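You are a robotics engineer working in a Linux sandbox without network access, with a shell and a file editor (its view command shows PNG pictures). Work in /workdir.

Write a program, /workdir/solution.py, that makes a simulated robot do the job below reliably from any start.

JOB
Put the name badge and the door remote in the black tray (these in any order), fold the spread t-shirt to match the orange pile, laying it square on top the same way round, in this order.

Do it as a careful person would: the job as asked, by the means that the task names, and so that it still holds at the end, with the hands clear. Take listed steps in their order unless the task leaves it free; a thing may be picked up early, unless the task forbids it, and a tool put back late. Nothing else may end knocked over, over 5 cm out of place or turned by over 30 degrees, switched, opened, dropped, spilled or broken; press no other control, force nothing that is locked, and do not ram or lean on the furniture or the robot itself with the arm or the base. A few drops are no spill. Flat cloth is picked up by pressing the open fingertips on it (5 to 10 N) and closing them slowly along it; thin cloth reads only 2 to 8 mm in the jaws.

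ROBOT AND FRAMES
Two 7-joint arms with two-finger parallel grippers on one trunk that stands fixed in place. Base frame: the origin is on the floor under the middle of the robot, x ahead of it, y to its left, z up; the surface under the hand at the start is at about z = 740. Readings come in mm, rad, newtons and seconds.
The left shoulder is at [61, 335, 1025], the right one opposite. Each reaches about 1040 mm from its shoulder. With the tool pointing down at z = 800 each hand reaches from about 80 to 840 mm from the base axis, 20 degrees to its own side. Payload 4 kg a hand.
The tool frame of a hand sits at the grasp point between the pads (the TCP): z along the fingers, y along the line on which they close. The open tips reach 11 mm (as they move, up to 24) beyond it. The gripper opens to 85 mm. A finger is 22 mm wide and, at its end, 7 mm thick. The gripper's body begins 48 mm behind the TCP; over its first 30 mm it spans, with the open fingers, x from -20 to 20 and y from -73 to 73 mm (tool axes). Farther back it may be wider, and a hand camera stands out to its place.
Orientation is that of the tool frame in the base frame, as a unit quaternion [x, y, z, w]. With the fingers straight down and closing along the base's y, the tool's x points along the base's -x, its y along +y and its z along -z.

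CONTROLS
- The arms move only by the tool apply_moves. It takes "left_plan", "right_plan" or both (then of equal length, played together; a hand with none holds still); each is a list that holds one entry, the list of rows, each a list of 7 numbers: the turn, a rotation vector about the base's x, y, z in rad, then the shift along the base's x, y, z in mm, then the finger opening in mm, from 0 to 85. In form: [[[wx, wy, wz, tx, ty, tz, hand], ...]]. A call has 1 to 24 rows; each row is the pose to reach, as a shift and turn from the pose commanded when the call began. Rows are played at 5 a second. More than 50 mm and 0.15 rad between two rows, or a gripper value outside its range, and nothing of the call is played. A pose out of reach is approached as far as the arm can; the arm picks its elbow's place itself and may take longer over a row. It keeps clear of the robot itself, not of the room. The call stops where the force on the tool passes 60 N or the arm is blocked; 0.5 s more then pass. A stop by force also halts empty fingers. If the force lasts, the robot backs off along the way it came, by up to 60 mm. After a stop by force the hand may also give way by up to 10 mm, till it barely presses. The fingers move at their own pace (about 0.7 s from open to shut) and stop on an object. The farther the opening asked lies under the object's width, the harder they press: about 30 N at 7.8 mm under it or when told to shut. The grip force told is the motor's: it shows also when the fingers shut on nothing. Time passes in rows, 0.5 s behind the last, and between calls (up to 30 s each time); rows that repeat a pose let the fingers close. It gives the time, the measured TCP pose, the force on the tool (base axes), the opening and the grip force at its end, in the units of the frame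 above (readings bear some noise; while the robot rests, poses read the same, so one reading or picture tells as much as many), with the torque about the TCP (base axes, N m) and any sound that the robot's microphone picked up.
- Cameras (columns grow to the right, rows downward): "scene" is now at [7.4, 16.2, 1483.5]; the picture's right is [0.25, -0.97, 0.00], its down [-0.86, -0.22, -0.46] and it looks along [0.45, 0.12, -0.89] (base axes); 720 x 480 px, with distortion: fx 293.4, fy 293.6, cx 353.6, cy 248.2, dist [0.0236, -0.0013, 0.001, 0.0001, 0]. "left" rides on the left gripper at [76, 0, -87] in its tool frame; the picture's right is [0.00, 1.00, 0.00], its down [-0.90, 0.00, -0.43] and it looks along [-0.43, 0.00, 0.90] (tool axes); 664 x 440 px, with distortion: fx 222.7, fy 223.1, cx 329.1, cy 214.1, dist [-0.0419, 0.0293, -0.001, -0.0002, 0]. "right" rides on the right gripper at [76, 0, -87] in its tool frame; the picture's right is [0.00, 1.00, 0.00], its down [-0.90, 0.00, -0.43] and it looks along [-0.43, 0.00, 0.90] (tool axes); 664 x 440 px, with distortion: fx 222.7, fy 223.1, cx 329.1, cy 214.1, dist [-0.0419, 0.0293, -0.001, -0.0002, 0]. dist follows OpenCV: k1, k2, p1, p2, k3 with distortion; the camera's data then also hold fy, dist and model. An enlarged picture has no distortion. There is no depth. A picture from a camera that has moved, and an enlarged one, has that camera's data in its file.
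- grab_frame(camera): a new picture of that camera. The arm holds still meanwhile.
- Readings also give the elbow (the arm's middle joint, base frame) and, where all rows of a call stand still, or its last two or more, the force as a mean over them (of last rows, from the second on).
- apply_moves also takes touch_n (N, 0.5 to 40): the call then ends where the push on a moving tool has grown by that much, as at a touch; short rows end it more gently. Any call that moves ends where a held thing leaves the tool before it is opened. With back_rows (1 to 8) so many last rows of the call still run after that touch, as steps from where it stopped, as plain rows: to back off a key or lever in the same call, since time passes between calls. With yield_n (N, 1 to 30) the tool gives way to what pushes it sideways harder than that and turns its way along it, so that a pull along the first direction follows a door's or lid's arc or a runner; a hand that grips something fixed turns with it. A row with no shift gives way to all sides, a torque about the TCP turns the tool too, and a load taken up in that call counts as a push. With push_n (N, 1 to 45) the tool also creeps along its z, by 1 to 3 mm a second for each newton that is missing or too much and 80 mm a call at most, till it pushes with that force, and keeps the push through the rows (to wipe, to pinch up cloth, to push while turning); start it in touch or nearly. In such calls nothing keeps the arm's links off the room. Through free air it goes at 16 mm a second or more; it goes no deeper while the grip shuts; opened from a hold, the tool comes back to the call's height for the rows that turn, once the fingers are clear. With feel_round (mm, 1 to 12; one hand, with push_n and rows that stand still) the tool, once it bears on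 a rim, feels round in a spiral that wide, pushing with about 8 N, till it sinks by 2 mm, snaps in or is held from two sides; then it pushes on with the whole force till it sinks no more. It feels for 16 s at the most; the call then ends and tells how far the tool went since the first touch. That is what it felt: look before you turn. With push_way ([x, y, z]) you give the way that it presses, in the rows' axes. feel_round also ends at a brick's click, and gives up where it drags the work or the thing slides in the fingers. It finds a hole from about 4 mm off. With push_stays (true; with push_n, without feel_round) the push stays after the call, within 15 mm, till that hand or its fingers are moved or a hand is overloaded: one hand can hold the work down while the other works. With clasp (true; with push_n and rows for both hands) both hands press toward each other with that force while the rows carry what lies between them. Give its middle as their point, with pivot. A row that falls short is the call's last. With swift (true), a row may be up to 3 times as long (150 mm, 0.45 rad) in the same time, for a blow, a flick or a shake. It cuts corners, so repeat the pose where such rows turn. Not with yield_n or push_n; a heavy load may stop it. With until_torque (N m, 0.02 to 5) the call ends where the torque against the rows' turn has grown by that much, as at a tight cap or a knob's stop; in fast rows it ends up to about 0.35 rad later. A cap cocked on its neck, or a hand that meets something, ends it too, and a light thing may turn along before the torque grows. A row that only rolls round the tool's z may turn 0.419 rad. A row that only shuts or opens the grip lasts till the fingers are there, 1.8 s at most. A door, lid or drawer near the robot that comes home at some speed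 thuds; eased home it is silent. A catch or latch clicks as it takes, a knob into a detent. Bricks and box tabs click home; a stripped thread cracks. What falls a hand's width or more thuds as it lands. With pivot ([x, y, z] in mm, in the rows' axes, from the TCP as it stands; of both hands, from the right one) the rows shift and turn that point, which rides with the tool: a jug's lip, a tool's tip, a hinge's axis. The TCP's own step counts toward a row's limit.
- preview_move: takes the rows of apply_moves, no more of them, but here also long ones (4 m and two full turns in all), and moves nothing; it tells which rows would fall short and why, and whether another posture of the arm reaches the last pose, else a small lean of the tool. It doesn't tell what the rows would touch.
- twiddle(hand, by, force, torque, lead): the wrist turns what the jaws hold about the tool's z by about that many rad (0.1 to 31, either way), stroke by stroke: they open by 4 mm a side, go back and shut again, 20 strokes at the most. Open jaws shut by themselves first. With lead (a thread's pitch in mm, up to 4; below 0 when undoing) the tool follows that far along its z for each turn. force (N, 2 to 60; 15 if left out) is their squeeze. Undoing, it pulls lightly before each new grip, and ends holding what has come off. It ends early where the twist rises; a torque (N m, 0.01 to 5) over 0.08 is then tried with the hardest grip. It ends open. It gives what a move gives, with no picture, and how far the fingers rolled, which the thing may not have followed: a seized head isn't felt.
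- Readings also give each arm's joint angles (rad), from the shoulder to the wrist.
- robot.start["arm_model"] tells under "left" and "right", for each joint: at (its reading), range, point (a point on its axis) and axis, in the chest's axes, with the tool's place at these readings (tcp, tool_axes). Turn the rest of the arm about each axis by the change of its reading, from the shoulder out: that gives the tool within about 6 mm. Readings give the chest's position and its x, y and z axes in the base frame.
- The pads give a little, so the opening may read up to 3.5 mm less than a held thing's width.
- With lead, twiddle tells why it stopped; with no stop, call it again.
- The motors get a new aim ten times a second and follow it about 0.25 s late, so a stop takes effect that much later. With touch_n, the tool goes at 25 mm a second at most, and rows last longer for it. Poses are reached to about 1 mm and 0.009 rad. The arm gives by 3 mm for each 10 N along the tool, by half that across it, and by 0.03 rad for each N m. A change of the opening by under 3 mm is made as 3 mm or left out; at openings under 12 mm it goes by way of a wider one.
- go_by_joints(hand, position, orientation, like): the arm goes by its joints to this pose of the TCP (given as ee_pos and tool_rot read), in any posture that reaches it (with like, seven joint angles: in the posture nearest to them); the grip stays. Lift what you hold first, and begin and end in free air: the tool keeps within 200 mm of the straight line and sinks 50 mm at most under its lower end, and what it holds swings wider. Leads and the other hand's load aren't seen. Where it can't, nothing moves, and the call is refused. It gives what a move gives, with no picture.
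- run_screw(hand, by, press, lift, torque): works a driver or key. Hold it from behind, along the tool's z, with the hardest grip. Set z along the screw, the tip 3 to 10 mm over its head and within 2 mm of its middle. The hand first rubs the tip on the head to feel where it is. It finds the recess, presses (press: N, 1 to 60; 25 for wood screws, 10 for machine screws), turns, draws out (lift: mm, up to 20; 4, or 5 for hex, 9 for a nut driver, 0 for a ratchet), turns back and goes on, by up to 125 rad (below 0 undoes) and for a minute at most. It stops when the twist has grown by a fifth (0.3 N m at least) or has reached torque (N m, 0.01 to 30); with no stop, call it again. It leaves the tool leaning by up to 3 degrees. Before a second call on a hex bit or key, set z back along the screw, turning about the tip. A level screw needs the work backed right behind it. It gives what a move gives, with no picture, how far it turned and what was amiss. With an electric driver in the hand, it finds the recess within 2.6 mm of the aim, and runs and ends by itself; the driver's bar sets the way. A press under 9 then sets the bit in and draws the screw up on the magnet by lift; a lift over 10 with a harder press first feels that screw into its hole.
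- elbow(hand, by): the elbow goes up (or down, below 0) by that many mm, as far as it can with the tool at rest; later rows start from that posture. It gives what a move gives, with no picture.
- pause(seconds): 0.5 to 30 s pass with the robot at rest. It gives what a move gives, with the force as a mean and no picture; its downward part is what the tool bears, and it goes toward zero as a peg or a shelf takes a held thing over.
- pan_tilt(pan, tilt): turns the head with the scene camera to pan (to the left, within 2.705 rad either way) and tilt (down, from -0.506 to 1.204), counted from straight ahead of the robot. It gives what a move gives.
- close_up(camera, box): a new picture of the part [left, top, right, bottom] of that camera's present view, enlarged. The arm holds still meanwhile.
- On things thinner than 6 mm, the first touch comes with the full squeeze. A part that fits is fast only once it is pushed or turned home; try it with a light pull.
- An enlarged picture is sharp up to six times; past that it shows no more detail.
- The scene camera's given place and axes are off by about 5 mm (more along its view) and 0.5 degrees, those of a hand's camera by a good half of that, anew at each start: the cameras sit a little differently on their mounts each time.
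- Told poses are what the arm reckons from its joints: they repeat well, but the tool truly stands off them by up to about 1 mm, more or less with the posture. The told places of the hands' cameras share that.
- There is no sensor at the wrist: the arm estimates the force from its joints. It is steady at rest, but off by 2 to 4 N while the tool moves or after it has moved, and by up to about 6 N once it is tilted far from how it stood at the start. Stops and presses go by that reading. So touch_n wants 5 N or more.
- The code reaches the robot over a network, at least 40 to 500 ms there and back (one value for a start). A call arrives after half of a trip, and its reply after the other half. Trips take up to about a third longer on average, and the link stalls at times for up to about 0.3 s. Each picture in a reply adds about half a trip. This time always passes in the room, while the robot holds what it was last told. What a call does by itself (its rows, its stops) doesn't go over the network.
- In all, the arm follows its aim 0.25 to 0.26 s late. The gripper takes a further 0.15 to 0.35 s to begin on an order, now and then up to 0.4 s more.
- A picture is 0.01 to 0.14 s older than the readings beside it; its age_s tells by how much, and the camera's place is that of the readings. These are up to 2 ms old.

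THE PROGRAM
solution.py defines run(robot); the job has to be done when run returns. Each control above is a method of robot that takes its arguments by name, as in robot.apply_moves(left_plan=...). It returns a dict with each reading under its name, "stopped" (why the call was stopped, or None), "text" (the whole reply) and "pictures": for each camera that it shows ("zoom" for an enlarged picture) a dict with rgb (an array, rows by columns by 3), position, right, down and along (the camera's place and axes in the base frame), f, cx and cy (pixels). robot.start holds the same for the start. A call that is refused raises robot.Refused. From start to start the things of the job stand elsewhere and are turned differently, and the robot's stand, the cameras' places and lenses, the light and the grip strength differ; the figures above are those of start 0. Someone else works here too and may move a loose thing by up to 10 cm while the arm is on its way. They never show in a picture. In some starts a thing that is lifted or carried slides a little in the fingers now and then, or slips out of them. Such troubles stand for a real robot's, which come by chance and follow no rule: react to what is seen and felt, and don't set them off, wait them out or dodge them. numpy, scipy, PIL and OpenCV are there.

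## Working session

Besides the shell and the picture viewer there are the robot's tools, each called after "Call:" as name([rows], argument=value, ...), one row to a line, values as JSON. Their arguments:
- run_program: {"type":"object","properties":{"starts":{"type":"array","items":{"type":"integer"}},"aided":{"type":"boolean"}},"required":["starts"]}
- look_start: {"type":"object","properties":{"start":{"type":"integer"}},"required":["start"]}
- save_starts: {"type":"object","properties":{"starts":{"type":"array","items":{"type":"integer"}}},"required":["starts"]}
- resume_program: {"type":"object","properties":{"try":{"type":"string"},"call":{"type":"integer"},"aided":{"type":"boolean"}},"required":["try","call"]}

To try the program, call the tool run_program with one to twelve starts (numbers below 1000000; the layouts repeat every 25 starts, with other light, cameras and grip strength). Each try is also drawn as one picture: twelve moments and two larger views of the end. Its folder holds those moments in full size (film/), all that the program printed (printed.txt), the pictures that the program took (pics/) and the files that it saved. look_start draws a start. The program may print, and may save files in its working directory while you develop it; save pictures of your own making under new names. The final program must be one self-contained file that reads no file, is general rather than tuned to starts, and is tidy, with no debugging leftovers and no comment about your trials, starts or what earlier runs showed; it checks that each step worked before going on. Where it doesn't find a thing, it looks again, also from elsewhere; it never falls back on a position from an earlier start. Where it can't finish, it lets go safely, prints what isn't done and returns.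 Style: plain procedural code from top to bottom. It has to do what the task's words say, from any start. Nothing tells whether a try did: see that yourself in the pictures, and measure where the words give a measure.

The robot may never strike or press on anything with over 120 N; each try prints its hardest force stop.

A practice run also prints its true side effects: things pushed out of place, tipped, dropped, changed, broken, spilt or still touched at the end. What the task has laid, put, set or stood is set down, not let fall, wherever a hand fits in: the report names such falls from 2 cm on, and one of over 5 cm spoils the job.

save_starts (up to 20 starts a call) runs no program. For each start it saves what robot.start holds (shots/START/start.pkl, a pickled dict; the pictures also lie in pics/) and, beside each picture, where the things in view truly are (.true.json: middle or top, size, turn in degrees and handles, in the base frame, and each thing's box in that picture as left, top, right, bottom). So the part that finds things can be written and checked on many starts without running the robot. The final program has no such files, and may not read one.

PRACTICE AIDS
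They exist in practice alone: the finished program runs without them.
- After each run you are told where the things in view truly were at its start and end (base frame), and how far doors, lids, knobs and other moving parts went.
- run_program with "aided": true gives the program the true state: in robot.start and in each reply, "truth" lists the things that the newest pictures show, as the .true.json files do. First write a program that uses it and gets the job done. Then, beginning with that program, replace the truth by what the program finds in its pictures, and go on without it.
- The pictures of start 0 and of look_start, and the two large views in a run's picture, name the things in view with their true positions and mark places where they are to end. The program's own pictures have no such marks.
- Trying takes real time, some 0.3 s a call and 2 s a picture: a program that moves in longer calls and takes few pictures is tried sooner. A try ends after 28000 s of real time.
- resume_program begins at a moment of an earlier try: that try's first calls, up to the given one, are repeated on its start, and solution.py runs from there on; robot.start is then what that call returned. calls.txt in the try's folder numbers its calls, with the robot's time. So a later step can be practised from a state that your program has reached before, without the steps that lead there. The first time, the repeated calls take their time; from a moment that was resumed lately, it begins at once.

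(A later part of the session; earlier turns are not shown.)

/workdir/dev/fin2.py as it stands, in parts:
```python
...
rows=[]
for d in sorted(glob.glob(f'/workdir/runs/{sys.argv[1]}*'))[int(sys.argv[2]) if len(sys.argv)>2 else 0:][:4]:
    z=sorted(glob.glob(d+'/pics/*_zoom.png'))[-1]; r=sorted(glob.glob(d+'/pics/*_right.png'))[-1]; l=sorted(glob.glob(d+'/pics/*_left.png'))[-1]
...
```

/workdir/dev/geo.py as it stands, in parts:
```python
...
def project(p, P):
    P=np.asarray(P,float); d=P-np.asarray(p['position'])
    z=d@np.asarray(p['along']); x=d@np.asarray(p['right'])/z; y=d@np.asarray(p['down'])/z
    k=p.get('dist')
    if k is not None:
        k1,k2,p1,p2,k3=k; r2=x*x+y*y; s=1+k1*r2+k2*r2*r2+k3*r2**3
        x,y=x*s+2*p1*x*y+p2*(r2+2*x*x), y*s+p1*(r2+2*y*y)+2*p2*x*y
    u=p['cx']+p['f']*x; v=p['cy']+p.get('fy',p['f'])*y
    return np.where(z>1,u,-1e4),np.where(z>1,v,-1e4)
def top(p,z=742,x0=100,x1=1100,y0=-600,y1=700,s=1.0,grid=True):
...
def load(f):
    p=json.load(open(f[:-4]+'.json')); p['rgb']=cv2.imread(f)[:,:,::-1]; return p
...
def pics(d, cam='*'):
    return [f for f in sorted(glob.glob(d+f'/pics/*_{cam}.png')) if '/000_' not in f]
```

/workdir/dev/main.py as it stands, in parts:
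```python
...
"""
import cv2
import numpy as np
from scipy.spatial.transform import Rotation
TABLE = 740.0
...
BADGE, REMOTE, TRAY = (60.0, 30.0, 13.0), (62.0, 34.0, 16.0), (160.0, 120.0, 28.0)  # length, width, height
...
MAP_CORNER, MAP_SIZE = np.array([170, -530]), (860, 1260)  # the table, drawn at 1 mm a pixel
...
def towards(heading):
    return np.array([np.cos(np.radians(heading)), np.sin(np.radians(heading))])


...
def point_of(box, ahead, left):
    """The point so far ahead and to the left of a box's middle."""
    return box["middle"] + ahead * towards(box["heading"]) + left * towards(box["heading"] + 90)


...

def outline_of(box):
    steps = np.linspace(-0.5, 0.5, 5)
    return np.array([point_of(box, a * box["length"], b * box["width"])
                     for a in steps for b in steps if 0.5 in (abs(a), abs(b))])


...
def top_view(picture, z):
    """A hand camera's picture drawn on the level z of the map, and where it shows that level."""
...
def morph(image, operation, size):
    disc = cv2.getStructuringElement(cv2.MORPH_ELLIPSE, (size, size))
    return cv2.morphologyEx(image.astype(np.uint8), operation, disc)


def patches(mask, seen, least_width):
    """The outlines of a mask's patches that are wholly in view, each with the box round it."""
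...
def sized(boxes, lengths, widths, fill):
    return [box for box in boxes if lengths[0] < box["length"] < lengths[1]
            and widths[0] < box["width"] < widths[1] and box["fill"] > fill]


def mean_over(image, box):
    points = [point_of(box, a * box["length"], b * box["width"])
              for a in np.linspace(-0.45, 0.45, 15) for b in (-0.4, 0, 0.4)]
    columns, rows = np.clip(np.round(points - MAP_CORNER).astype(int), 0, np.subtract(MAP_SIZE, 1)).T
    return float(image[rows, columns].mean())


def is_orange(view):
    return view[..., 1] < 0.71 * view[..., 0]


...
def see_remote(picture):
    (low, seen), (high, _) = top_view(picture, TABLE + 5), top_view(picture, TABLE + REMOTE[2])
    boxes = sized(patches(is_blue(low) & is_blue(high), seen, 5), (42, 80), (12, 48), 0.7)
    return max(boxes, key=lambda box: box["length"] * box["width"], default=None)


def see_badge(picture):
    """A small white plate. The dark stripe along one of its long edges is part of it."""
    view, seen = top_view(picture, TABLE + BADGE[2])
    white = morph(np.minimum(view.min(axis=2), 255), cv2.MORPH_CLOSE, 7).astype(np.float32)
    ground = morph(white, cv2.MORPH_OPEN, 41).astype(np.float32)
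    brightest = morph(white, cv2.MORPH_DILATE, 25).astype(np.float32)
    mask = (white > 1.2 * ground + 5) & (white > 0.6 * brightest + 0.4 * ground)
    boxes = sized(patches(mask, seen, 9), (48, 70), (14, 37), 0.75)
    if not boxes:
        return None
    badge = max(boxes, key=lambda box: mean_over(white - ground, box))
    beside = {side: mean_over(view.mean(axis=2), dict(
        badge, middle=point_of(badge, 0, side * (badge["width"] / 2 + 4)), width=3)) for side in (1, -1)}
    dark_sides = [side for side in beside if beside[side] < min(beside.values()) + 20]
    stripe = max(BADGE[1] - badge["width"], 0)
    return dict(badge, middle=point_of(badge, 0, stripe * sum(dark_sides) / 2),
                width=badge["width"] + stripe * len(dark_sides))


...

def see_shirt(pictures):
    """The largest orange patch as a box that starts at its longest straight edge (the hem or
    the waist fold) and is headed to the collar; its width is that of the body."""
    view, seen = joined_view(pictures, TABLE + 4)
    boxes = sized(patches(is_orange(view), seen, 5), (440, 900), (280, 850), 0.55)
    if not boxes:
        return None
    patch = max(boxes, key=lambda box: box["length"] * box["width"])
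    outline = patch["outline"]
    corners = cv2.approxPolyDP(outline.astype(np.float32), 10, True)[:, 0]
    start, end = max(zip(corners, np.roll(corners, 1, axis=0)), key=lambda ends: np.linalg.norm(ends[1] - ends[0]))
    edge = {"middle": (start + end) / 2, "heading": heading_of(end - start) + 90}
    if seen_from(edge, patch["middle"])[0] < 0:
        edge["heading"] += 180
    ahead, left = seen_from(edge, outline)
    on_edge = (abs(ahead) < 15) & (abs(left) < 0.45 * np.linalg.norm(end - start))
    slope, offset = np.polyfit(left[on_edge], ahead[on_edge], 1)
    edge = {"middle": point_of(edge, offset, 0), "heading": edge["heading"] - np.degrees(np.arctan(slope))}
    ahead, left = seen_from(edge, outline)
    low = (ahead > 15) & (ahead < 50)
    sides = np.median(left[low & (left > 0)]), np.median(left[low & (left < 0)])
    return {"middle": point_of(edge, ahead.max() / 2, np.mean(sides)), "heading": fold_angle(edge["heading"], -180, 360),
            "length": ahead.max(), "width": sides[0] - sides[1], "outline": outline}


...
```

View /workdir/dev/v.png

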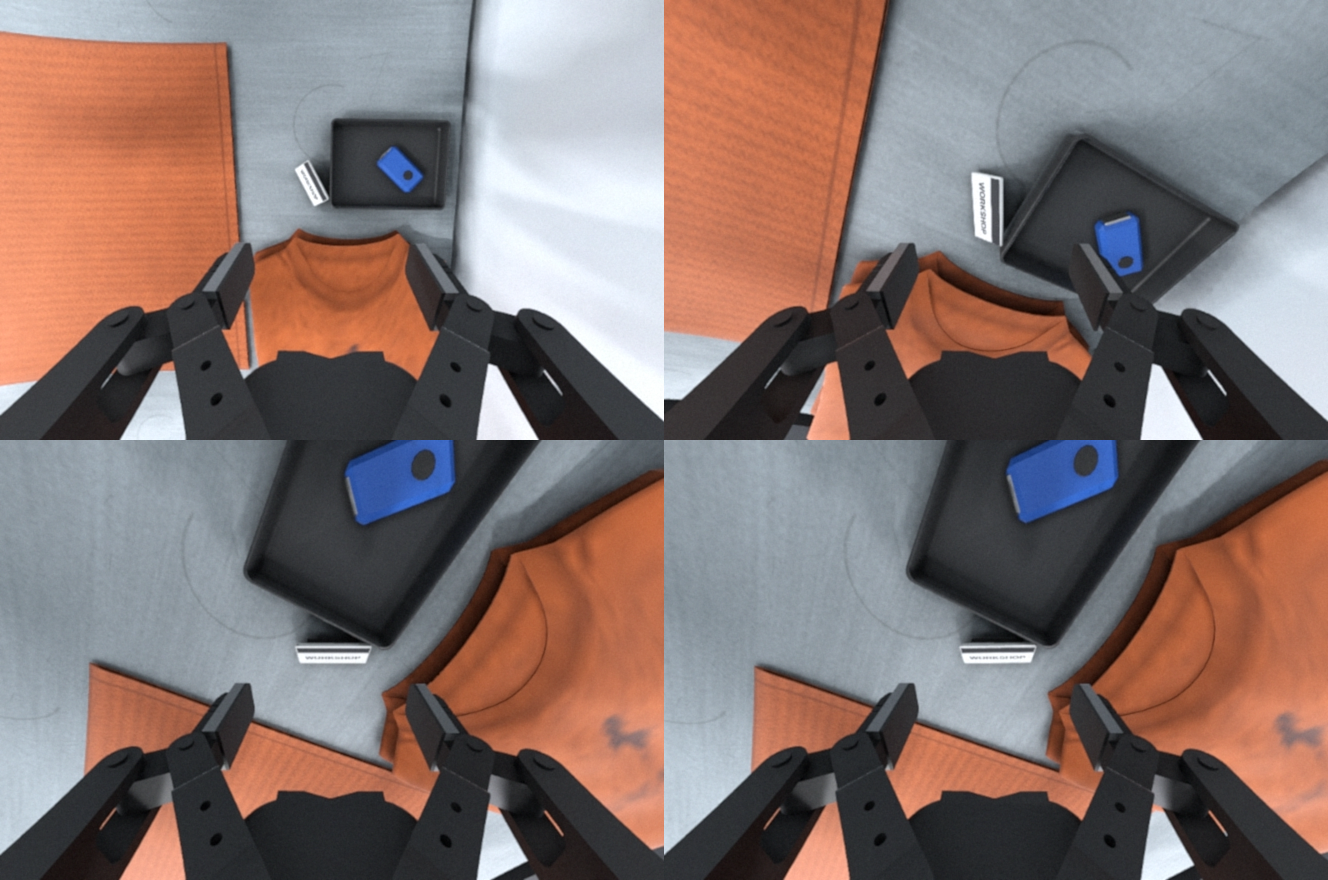

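```bash
cd /workdir && for s in 23 26 29; do echo == $s; cat runs/016_start$s/printed.txt; grep -E "see_|pick_up|set_down|carry| w .* g (1[0-9]|2[0-9])|stopped" runs/016_start$s/log.txt | cut -c1-100 | sed -n 8,75p; done
```

```text
== 23
drop w30 at 21: [('name', [721.0, -277.0, 746.0], 0)]
drop w34 at 8: [('door', [776.0, -282.0, 764.0], 84)]
drop w30 at -11: [('name', [744.0, -335.0, 750.0], 180)]
drop w62 at 3: [('door', [759.0, -254.0, 748.0], 0)]
drop w62 at -7: [('door', [755.0, -376.0, 752.0], 0)]
Not done: put the badge and the remote in the tray; fold the shirt onto the pile (the name badge is nowhere to be seen).
35 pick_up ok
       r tip [ 714. -290.  785.] goal [ 714. -291.  786.] w 30.0 g 25.4 F [-0.3, 0.8, -2.5] el [ 423
46 see_tray (749,-399) h90.4 176x117
46 see_badge (724,-273) h162.6 62x30
46 see_remote (782,-209) h128.2 64x34
50 see_remote (781,-213) h128.3 64x37
       r tip [ 781. -213.  745.] goal [ 781. -213.  745.] w 33.9 g 25.9 F [-0.1, -1.3, -1.6] el [ 45
       r tip [ 780. -213.  785.] goal [ 781. -213.  786.] w 33.9 g 26.4 F [-0.2, 0.3, -2.8] el [ 456
59 carry True
59 pick_up ok
       r tip [ 761. -303.  785.] goal [ 760. -303.  785.] w 33.9 g 25.5 F [0.1, -0.5, -1.9] el [ 449
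71 see_tray (749,-391) h90.4 162x118
71 see_badge (722,-270) h163.1 59x30
71 see_remote (793,-276) h12.5 59x22
75 see_badge (718,-271) h162.8 56x30
       r tip [ 709. -268.  746.] goal [ 709. -267.  745.] w 30.0 g 26.5 F [0.4, 0.4, 0.7] el [ 426. 
       r tip [ 709. -268.  786.] goal [ 709. -268.  786.] w 30.0 g 25.6 F [0.9, -1.4, -2.5] el [ 416
85 carry True
85 pick_up ok
       r tip [ 734. -320.  785.] goal [ 733. -321.  786.] w 30.0 g 25.9 F [1.3, -1.0, -2.4] el [ 436
96 see_tray (751,-399) h90.6 178x124
96 see_badge (779,-300) h3.2 57x30
96 see_remote (786,-255) h6.9 61x37
101 see_remote (776,-258) h6.9 65x35
       r tip [ 775. -258.  746.] goal [ 776. -258.  745.] w 61.9 g 25.6 F [0.4, -2.6, -0.4] el [ 467
       r tip [ 776. -258.  786.] goal [ 775. -258.  786.] w 61.9 g 25.8 F [-0.6, -0.1, -1.7] el [ 46
110 carry True
110 pick_up ok
       r tip [ 763. -307.  786.] goal [ 763. -307.  786.] w 61.9 g 25.7 F [0.5, -0.9, -1.0] el [ 454
122 see_tray (752,-399) h91.0 178x127
122 see_badge (762,-296) h180.0 56x30
122 see_remote (764,-250) h6.6 61x37
126 see_badge (766,-297) h2.3 49x30
       r tip [ 766. -297.  770.] goal [ 766. -296.  770.] w 0.0 g 20.7 F [0.1, 0.0, -1.1] el [ 457. 
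136 pick_up None
142 see_tray (750,-399) h90.0 177x121
142 see_badge (761,-297) h1.7 52x30
142 see_remote (764,-250) h6.7 61x37
148 see_remote (756,-253) h6.6 64x35
       r tip [ 755. -244.  745.] goal [ 754. -243.  744.] w 61.9 g 25.3 F [1.8, -0.7, -2.3] el [ 454
       r tip [ 755. -244.  786.] goal [ 755. -244.  786.] w 61.9 g 25.6 F [-1.1, 0.5, -2.1] el [ 448
157 carry True
157 pick_up ok
       r tip [ 752. -317.  786.] goal [ 752. -318.  786.] w 61.9 g 25.8 F [0.1, 0.5, -2.3] el [ 446.
169 see_tray (752,-399) h90.0 177x127
169 see_badge None
169 see_remote (760,-374) h180.0 66x40
172 see_badge None
174 see_badge None
178 see_badge None
182 see_badge None
186 see_badge None
190 see_badge None
== 26
drop w30 at 20: [('name', [713.0, -284.0, 746.0], 0)]
drop w34 at 9: [('door', [774.0, -277.0, 764.0], 87)]
drop w60 at -12: [('name', [718.0, -331.0, 770.0], 24)]
Not done: put the badge and the remote in the tray; fold the shirt onto the pile (the name badge could not be put in the tray).
40 see_badge (710,-290) h176.4 59x40
40 see_remote (766,-209) h142.3 61x33
43 see_remote (767,-206) h142.8 59x34
50 carry True
50 pick_up ok
59 see_tray (716,-375) h83.0 174x117
59 see_badge (711,-290) h176.6 59x40
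59 see_remote (782,-278) h12.5 58x19
61 see_badge (710,-290) h176.3 59x40
72 carry True
72 pick_up ok
73 carry True
75 play 1 {'touch_n': 8} stopped in row 1 (right hand): the force on the tool changed by as much as 
75 set_down ok
76 carry True
77 carry True
80 set_down ok
86 see_tray (717,-386) h86.5 157x117
86 see_badge (710,-295) h176.8 59x41
86 see_remote (795,-275) h17.7 61x18
89 see_remote (784,-279) h17.2 70x19
93 play 2 {'touch_n': 8} stopped in row 2 (right hand): the force on the tool changed by as much as 
99 pick_up None
105 see_tray (717,-401) h83.3 167x117
105 see_badge (710,-300) h176.4 59x30
105 see_remote (803,-304) h23.4 63x20
108 see_badge (710,-299) h176.9 60x30
116 pick_up None
120 see_tray (718,-396) h83.3 159x117
120 see_badge (710,-300) h176.1 59x30
120 see_remote (803,-304) h22.4 63x20
123 see_remote (793,-309) h21.0 71x21
130 carry True
130 pick_up ok
132 carry True
134 set_down ok
141 see_tray (723,-406) h80.4 158x128
141 see_badge (710,-295) h176.2 60x40
141 see_remote (725,-358) h172.9 68x24
146 see_badge (714,-295) h176.4 60x39
152 carry True
152 pick_up ok
162 see_tray (722,-405) h80.5 157x126
162 see_badge (720,-339) h170.3 66x38
162 see_remote (725,-361) h172.0 66x18
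166 see_badge None
166 pick_up None
170 see_tray (723,-406) h80.7 157x128
170 see_badge (720,-339) h170.0 66x38
170 see_remote (725,-361) h172.0 66x18
173 see_badge None
173 pick_up None
176 see_tray (723,-406) h80.8 158x128
176 see_badge (720,-339) h170.2 66x38
176 see_remote (725,-361) h172.3 66x18
179 see_badge None
179 pick_up None
183 see_tray (717,-404) h80.4 156x116
183 see_badge (720,-339) h170.0 66x38
183 see_remote (725,-361) h173.0 65x18
185 see_badge None
185 pick_up None
189 see_tray (717,-405) h80.8 158x117
189 see_badge (720,-339) h170.3 66x38
189 see_remote (725,-361) h172.3 66x18
193 see_badge None
193 pick_up None
199 see_tray (723,-406) h80.5 157x128
== 29
drop w30 at 3: [('name', [683.0, -306.0, 774.0], 0)]
drop w34 at -3: [('door', [715.0, -303.0, 776.0], 0)]
drop w62 at 3: [('door', [714.0, -343.0, 761.0], 90)]
The badge and the remote are in the tray, and the shirt is folded on the pile.
40 see_badge (687,-307) h31.6 66x30
40 see_remote (752,-208) h124.7 63x33
43 see_remote (749,-210) h124.7 60x35
52 carry True
52 pick_up ok
62 see_tray (699,-387) h96.8 160x121
62 see_badge (691,-332) h168.7 61x39
62 see_remote (723,-308) h161.6 71x41
64 see_badge (688,-328) h170.2 61x30
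72 pick_up None
76 see_tray (700,-401) h95.8 156x119
76 see_badge (694,-342) h169.7 61x30
76 see_remote (716,-292) h8.1 61x38
81 see_remote (714,-285) h7.6 61x34
88 carry True
88 pick_up ok
98 see_tray (700,-401) h95.9 156x119
98 see_badge (682,-366) h132.9 62x30
98 see_remote (721,-346) h180.0 69x26
102 see_remote (715,-342) h1.2 72x39
113 carry True
113 pick_up ok
       r tip [ 702. -419.  784.] goal [ 702. -418.  783.] w 0.0 g 29.3 F [0.5, 0.3, 0.8] el [ 415. -
115 carry False
126 see_tray None
127 see_tray (664,-410) h90.7 159x126
127 see_badge (594,-451) h87.3 59x30
127 see_remote (669,-382) h116.6 64x39
132 see_badge (636,-418) h105.3 61x41
132 pick_up None
139 see_tray (659,-409) h90.9 154x118
139 see_badge (639,-421) h105.9 60x45
139 see_remote (669,-381) h116.6 65x39
```

```bash
cd /workdir && cat > dev/sheet.py <<'E'
import sys, glob, numpy as np, cv2
sys.path.insert(0,'/workdir/dev')
from geo import *
# crops of the tray region from all lookout pictures of a run
ims=[]
for d in sys.argv[1:]:
    for f in pics('/workdir/runs/'+d,'right'):
        p=load(f)
        if abs(p['position'][2]-1070)<8 and abs(p['position'][1]+300)<10 and abs(p['position'][0]-655)<25:
            im=top(p,757,590,850,-480,-220,1.0,False)
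            cv2.putText(im,d[-2:]+' '+f.split('/')[-1][:3],(2,14),0,.5,(0,255,255),1)
            ims.append(im)
n=6
while len(ims)%n: ims.append(ims[0]*0)
cv2.imwrite('/workdir/dev/v.png',np.vstack([np.hstack(ims[i:i+n]) for i in range(0,len(ims),n)]))
E
python3 dev/sheet.py 016_start23 016_start29 016_start26
```

```text
(no output)
```

View /workdir/dev/v.png

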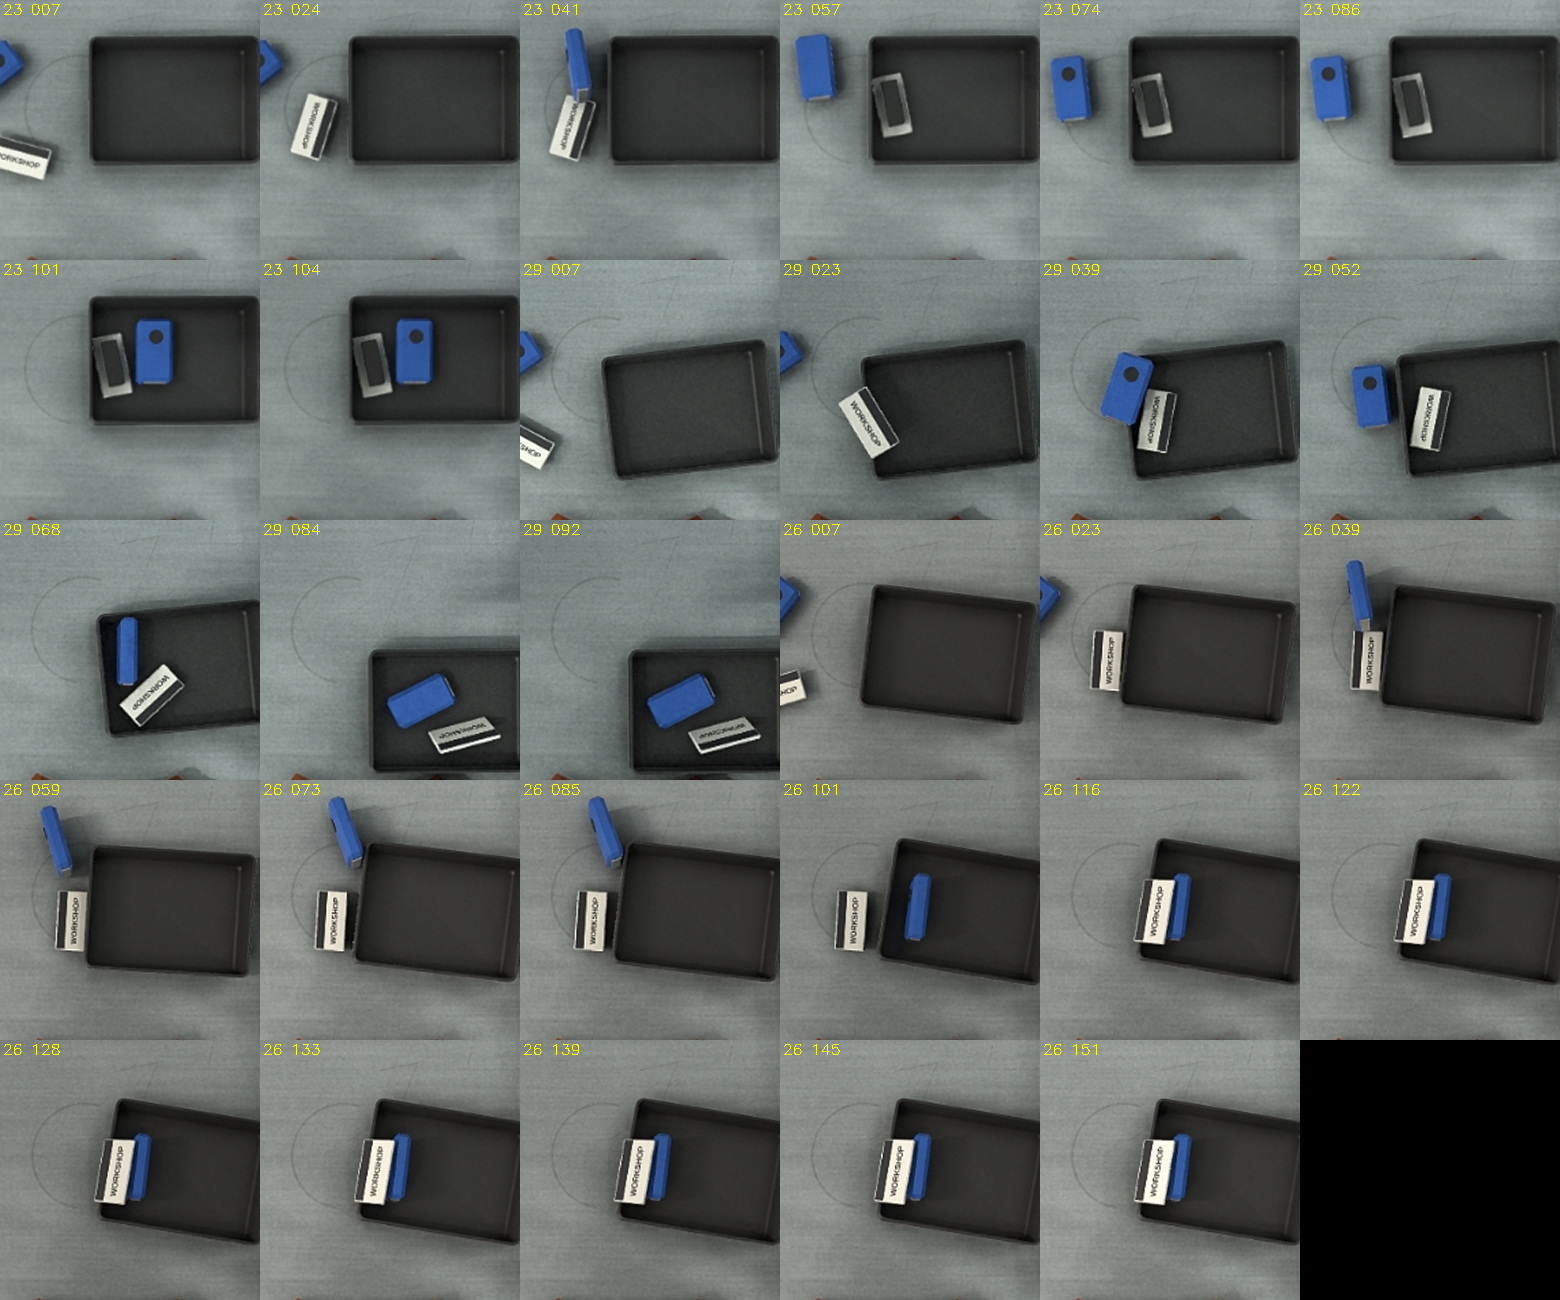

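```bash
cd /workdir && cp dev/main.py dev/main_v2.py && python3 - <<'E'
import re
s=open('dev/main.py').read()

s=s.replace('''    steps = np.linspace(-0.5, 0.5, 5)
    return np.array([point_of(box, a * box["length"], b * box["width"])
                     for a in steps for b in steps if 0.5 in (abs(a), abs(b))])
''','''    """Points all round a box, at a margin outside it."""
    shares = np.clip([towards(heading) for heading in range(0, 360, 5)], -0.7, 0.7) / 1.4
    return point_of(box, shares[:, :1] * (box["length"] + 2 * margin), shares[:, 1:] * (box["width"] + 2 * margin))
''').replace('def outline_of(box):','def outline_of(box, margin=0.0):')
s=s.replace('''    shares = np.clip([towards(heading) for heading in range(0, 360, 5)], -0.7, 0.7) / 1.4
''','''    steps = np.linspace(-0.5, 0.5, 17)
    shares = np.array([(a, b) for a in steps for b in steps if 0.5 in (abs(a), abs(b))])
''')

old=s[s.index('def mean_over(image, box):'):s.index('def is_orange(view):')]
new='''def mean_at(image, points):
    columns, rows = np.clip(np.round(points - MAP_CORNER).astype(int), 0, np.subtract(MAP_SIZE, 1)).T
    return float(image[rows, columns].mean())


def mean_over(image, box):
    return mean_at(image, [point_of(box, a * box["length"], b * box["width"])
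                           for a in np.linspace(-0.45, 0.45, 15) for b in (-0.4, 0, 0.4)])


'''
s=s.replace(old,new)

old=s[s.index('def see_badge(picture):'):s.index('def see_shirt(pictures):')]
new='''def badge_face(view, seen):
    """A small white plate. The dark stripe along one of its long edges is part of it."""
    white = morph(np.minimum(view.min(axis=2), 255), cv2.MORPH_CLOSE, 7).astype(np.float32)
    ground = morph(white, cv2.MORPH_OPEN, 41).astype(np.float32)
    brightest = morph(white, cv2.MORPH_DILATE, 25).astype(np.float32)
    mask = (white > 1.2 * ground + 5) & (white > 0.6 * brightest + 0.4 * ground)
    boxes = sized(patches(mask, seen, 9), (48, 76), (14, 39), 0.75)
    if not boxes:
        return None
    badge = max(boxes, key=lambda box: mean_over(white - ground, box))
    beside = {side: mean_over(view.mean(axis=2), dict(
        badge, middle=point_of(badge, 0, side * (badge["width"] / 2 + 4)), width=3)) for side in (1, -1)}
    dark_sides = [side for side in beside if beside[side] < min(beside.values()) + 20]
    stripe = max(BADGE[1] - badge["width"], 0)
    return dict(badge, middle=point_of(badge, 0, stripe * sum(dark_sides) / 2),
                width=badge["width"] + stripe * len(dark_sides))


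def badge_back(view, seen):
    """The dark clip in the middle of a badge that lies face down."""
    brightness = np.minimum(view.max(axis=2), 255)
    ground = morph(brightness, cv2.MORPH_CLOSE, 27)
    boxes = sized(patches(brightness < 0.75 * ground, seen, 9), (34, 52), (13, 25), 0.8)
    clip = max(boxes, key=lambda box: box["fill"], default=None)
    return clip and dict(clip, length=BADGE[0], width=BADGE[1])


def see_badge(picture):
    view, seen = top_view(picture, TABLE + BADGE[2])
    return badge_face(view, seen) or badge_back(view, seen)


def see_tray(picture):
    """The dark patch that is most like the tray, with the tray's outline fitted to its edge."""
    (low, seen), (high, _) = top_view(picture, TABLE + 2), top_view(picture, TABLE + TRAY[2])
    brightness = np.maximum(low.max(axis=2), high.max(axis=2))
    table = np.median(brightness[seen & ~is_orange(low)])
    boxes = [box for share in np.arange(0.3, 0.85, 0.05)
             for box in sized(patches(brightness < share * table, seen, 5), (135, 185), (100, 140), 0.85)]
    if not boxes:
        return None
    tray = min(boxes, key=lambda box: abs(box["length"] - TRAY[0]) + abs(box["width"] - TRAY[1]) - 200 * box["fill"])
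    tray.update(length=TRAY[0], width=TRAY[1])
    shade = np.log(np.minimum(brightness, table))
    for step in (6, 4, 3, 2, 1, 1, 1):
        nearby = [dict(tray, middle=point_of(tray, ahead, left), heading=tray["heading"] + turn / 2)
                  for ahead, left, turn in product((0, -step, step), repeat=3)]
        tray = max(nearby, key=lambda box: mean_at(shade, outline_of(box, step + 1.5))
                   - mean_at(shade, outline_of(box, -step - 1.5)))
    return tray


'''
s=s.replace(old,new)
s=s.replace('import cv2\n','from itertools import product\n\nimport cv2\n')
open('dev/main.py','w').write(s)
E
cat > dev/t2.py <<'E'
import sys, glob, numpy as np, cv2, time
sys.path.insert(0,'/workdir/dev')
from geo import *
import main as M
from multiprocessing import Pool
def one(a):
    d,f=a
    p=load(f); p['position']=np.array(p['position'])
    im=top(p,760,590,850,-480,-220,1.0,False)
    def draw(b,c):
        if b is None: return
        pts=[M.point_of(b,i*b['length']/2,j*b['width']/2) for i,j in((1,1),(1,-1),(-1,-1),(-1,1))]
        pts=np.array([[-220-q[1],850-q[0]] for q in pts])
        cv2.polylines(im,[np.round(pts).astype(np.int32)],True,c,1)
    t=M.see_tray(p); draw(t,(0,255,0))
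    v,s=M.top_view(p,753)
    draw(M.badge_face(v,s),(0,0,255)); bb=M.badge_back(v,s); draw(bb,(255,0,255)); draw(M.see_remote(p),(0,255,255))
    cv2.putText(im,d[-2:]+' '+f.split('/')[-1][:3],(2,14),0,.5,(0,255,255),1)
    if t: cv2.putText(im,'%.0f %.0f %.1f'%(*t['middle'],t['heading']%180),(100,14),0,.45,(0,255,255),1)
    if bb: cv2.putText(im,'back %.0f %.0f'%tuple(bb['middle']),(2,250),0,.45,(255,0,255),1)
    return im
jobs=[]
for d in sys.argv[1:]:
    for f in pics('/workdir/runs/'+d,'right'):
        p=json.load(open(f[:-4]+'.json'))
        if abs(p['position'][2]-1070)<8 and abs(p['position'][1]+300)<10 and abs(p['position'][0]-655)<25: jobs.append((d,f))
with Pool(4) as P: ims=P.map(one,jobs[:30])
n=6
while len(ims)%n: ims.append(ims[0]*0)
cv2.imwrite('/workdir/dev/v.png',np.vstack([np.hstack(ims[i:i+n]) for i in range(0,len(ims),n)]))
E
nproc; time python3 dev/t2.py 016_start23 016_start29 016_start26
```

```text
2
real	0m12.821s
user	0m22.198s
sys	0m1.903s
```

View /workdir/dev/v.png

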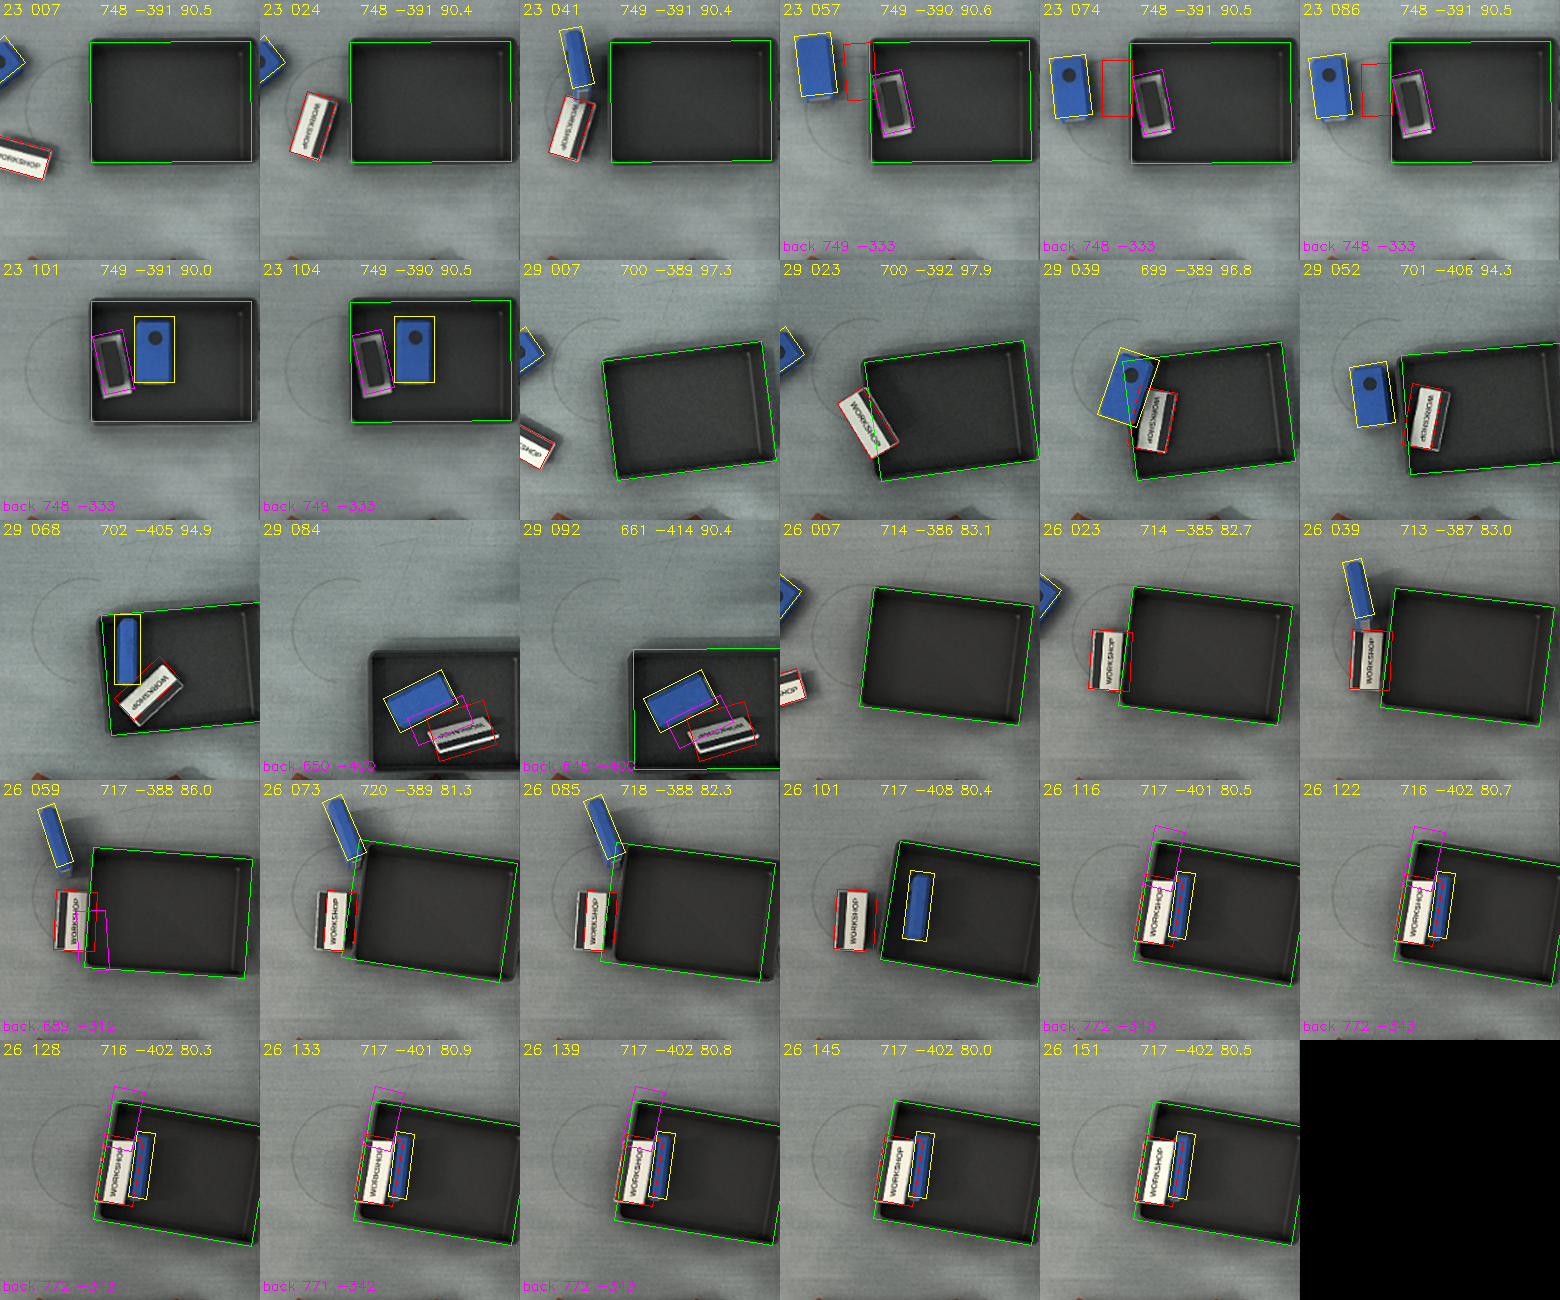

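```bash
cd /workdir && python3 - <<'E'
s=open('dev/main.py').read()
old=s[s.index('def mean_at(image, points):'):s.index('def is_orange(view):')]
new='''def values_at(image, points):
    columns, rows = np.clip(np.round(points - MAP_CORNER).astype(int), 0, np.subtract(MAP_SIZE, 1)).T
    return image[rows, columns].astype(float)


def mean_over(image, box):
    return values_at(image, [point_of(box, a * box["length"], b * box["width"])
                             for a in np.linspace(-0.4, 0.4, 21) for b in (-0.3, -0.15, 0, 0.15, 0.3)]).mean()


'''
s=s.replace(old,new)
s=s.replace('''    boxes = sized(patches(brightness < 0.75 * ground, seen, 9), (34, 52), (13, 25), 0.8)
    clip = max(boxes, key=lambda box: box["fill"], default=None)
''','''    boxes = [box for box in sized(patches(brightness < 0.75 * ground, seen, 9), (34, 52), (13, 25), 0.8)
             if np.quantile(values_at(brightness, outline_of(box, 2)), 0.1) > 1.15 * mean_over(brightness, box)]
    clip = max(boxes, key=lambda box: box["fill"], default=None)
''')
s=s.replace('''    shade = np.log(np.minimum(brightness, table))
''','''    shade = np.minimum(brightness, 1.7 * np.median(values_at(brightness, outline_of(tray, -10))))
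''')
s=s.replace('''        tray = max(nearby, key=lambda box: mean_at(shade, outline_of(box, step + 1.5))
                   - mean_at(shade, outline_of(box, -step - 1.5)))
''','''        tray = max(nearby, key=lambda box: np.mean(values_at(shade, outline_of(box, step + 1.5))
                                                   - values_at(shade, outline_of(box, -step - 1.5))))
''')
open('dev/main.py','w').write(s)
E
cat > dev/t3.py <<'E'
import sys, glob, numpy as np, cv2, time
sys.path.insert(0,'/workdir/dev')
from geo import *
import main as M
from multiprocessing import Pool
def one(f):
    p=load(f); p['position']=np.array(p['position'])
    v,s=M.top_view(p,753)
    white = M.morph(np.minimum(v.min(axis=2), 255), cv2.MORPH_CLOSE, 7).astype(np.float32)
    ground = M.morph(white, cv2.MORPH_OPEN, 41).astype(np.float32)
    brightest = M.morph(white, cv2.MORPH_DILATE, 25).astype(np.float32)
    mask = (white > 1.2 * ground + 5) & (white > 0.6 * brightest + 0.4 * ground)
    boxes = M.sized(M.patches(mask, s, 9), (48, 76), (14, 39), 0.75)
    out=[]
    for b in boxes:
        out.append((round(1-M.mean_over(np.minimum(v.min(axis=2),255),b)/M.mean_over(white,b),3), f[14:], b['middle'].round().tolist(), round(p['position'][2])))
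    return out
fs=[f for d in sorted(glob.glob('/workdir/runs/01[056]_*')) for f in pics(d,'right')]
print(len(fs))
with Pool(2) as P: r=sum(P.map(one,fs),[])
r.sort()
for x in r[:40]: print(x)
print(len(r), np.quantile([x[0] for x in r],[.1,.25,.5,.75,1]))
E
time python3 dev/t3.py
```

```text
252
(np.float64(-0.004), '016_start28/pics/023_right.png', [755.0, -175.0], 1069)
(np.float64(-0.003), '010_start824/pics/006_right.png', [218.0, -224.0], 1170)
(np.float64(-0.003), '016_start23/pics/086_right.png', [761.0, -294.0], 1069)
(np.float64(-0.002), '015_start13/pics/024_right.png', [716.0, -180.0], 1070)
(np.float64(-0.002), '016_start23/pics/060_right.png', [766.0, -295.0], 920)
(np.float64(-0.001), '010_start722/pics/006_right.png', [600.0, -434.0], 1171)
(np.float64(-0.001), '016_start23/pics/074_right.png', [762.0, -294.0], 1070)
(np.float64(-0.001), '016_start26/pics/101_right.png', [730.0, -358.0], 1070)
(np.float64(-0.001), '016_start28/pics/078_right.png', [688.0, -184.0], 1070)
(np.float64(-0.0), '015_start22/pics/007_right.png', [688.0, -192.0], 1070)
(np.float64(-0.0), '016_start23/pics/057_right.png', [779.0, -297.0], 1069)
(np.float64(0.0), '016_start23/pics/088_right.png', [755.0, -291.0], 920)
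(np.float64(0.0), '016_start24/pics/044_right.png', [606.0, -384.0], 1069)
(np.float64(0.0), '016_start24/pics/063_right.png', [606.0, -385.0], 1071)
(np.float64(0.0), '016_start28/pics/071_right.png', [687.0, -184.0], 1070)
(np.float64(0.001), '016_start23/pics/007_right.png', [770.0, -171.0], 1070)
(np.float64(0.001), '016_start23/pics/076_right.png', [766.0, -295.0], 919)
(np.float64(0.001), '016_start24/pics/074_right.png', [606.0, -389.0], 1070)
(np.float64(0.001), '016_start29/pics/086_right.png', [590.0, -450.0], 1070)
(np.float64(0.002), '015_start22/pics/041_right.png', [608.0, -424.0], 1069)
(np.float64(0.002), '016_start24/pics/084_right.png', [606.0, -381.0], 1070)
(np.float64(0.002), '016_start26/pics/007_right.png', [710.0, -203.0], 1070)
(np.float64(0.002), '016_start27/pics/041_right.png', [770.0, -322.0], 1070)
(np.float64(0.002), '016_start27/pics/057_right.png', [770.0, -322.0], 1070)
(np.float64(0.002), '016_start29/pics/084_right.png', [666.0, -378.0], 1069)
(np.float64(0.002), '016_start29/pics/088_right.png', [591.0, -452.0], 919)
(np.float64(0.003), '015_start12/pics/007_right.png', [748.0, -177.0], 1070)
(np.float64(0.003), '015_start21/pics/041_right.png', [610.0, -402.0], 1070)
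(np.float64(0.003), '016_start24/pics/095_right.png', [606.0, -381.0], 1070)
(np.float64(0.003), '016_start27/pics/074_right.png', [775.0, -323.0], 1070)
(np.float64(0.003), '016_start28/pics/007_right.png', [754.0, -178.0], 1070)
(np.float64(0.004), '016_start28/pics/080_right.png', [682.0, -260.0], 918)
(np.float64(0.006), '015_start19/pics/010_right.png', [543.0, -175.0], 915)
(np.float64(0.007), '015_start12/pics/010_right.png', [751.0, -173.0], 915)
(np.float64(0.007), '016_start28/pics/026_right.png', [757.0, -181.0], 919)
(np.float64(0.008), '016_start24/pics/126_right.png', [683.0, -358.0], 1070)
(np.float64(0.008), '016_start28/pics/108_right.png', [688.0, -314.0], 1070)
(np.float64(0.011), '016_start16/pics/039_right.png', [711.0, -335.0], 1069)
(np.float64(0.013), '015_start12/pics/040_right.png', [697.0, -382.0], 1069)
(np.float64(0.014), '015_start22/pics/041_right.png', [704.0, -390.0], 1069)
212 [0.002 0.043 0.057 0.074 0.246]
real	0m34.568s
user	1m3.768s
sys	0m2.860s
```

```bash
cd /workdir && sed -i 's/for x in r\[:40\]/for x in r[36:66]/' dev/t3.py && python3 dev/t3.py
```

```text
252
(np.float64(0.008), '016_start28/pics/108_right.png', [688.0, -314.0], 1070)
(np.float64(0.011), '016_start16/pics/039_right.png', [711.0, -335.0], 1069)
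(np.float64(0.013), '015_start12/pics/040_right.png', [697.0, -382.0], 1069)
(np.float64(0.014), '015_start22/pics/041_right.png', [704.0, -390.0], 1069)
(np.float64(0.035), '015_start17/pics/024_right.png', [765.0, -330.0], 1070)
(np.float64(0.035), '015_start17/pics/041_right.png', [766.0, -321.0], 1070)
(np.float64(0.035), '016_start16/pics/138_right.png', [658.0, -270.0], 1070)
(np.float64(0.036), '016_start16/pics/122_right.png', [658.0, -270.0], 1070)
(np.float64(0.036), '016_start16/pics/144_right.png', [659.0, -270.0], 1070)
(np.float64(0.037), '016_start27/pics/024_right.png', [693.0, -253.0], 1070)
(np.float64(0.04), '016_start16/pics/078_right.png', [659.0, -271.0], 1070)
(np.float64(0.04), '016_start27/pics/041_right.png', [693.0, -253.0], 1070)
(np.float64(0.041), '015_start17/pics/007_right.png', [656.0, -208.0], 1070)
(np.float64(0.041), '016_start16/pics/023_right.png', [659.0, -272.0], 1069)
(np.float64(0.042), '010_start307/pics/009_right.png', [661.0, -238.0], 1104)
(np.float64(0.042), '016_start16/pics/090_right.png', [660.0, -271.0], 1069)
(np.float64(0.043), '016_start16/pics/039_right.png', [660.0, -271.0], 1069)
(np.float64(0.043), '016_start16/pics/065_right.png', [659.0, -271.0], 1069)
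(np.float64(0.043), '016_start16/pics/105_right.png', [659.0, -271.0], 1070)
(np.float64(0.043), '016_start28/pics/023_right.png', [643.0, -245.0], 1069)
(np.float64(0.044), '016_start16/pics/053_right.png', [659.0, -271.0], 1070)
(np.float64(0.044), '016_start16/pics/084_right.png', [659.0, -271.0], 1070)
(np.float64(0.044), '016_start24/pics/126_right.png', [682.0, -306.0], 1070)
(np.float64(0.045), '015_start15/pics/041_right.png', [703.0, -338.0], 1069)
(np.float64(0.045), '016_start27/pics/057_right.png', [696.0, -263.0], 1070)
(np.float64(0.046), '016_start27/pics/074_right.png', [753.0, -379.0], 1070)
(np.float64(0.047), '010_start307/pics/006_right.png', [656.0, -238.0], 1170)
(np.float64(0.047), '015_start16/pics/007_right.png', [646.0, -244.0], 1070)
(np.float64(0.047), '015_start18/pics/024_right.png', [699.0, -341.0], 1070)
(np.float64(0.047), '015_start18/pics/041_right.png', [698.0, -336.0], 1069)
212 [0.002 0.043 0.057 0.074 0.246]
```

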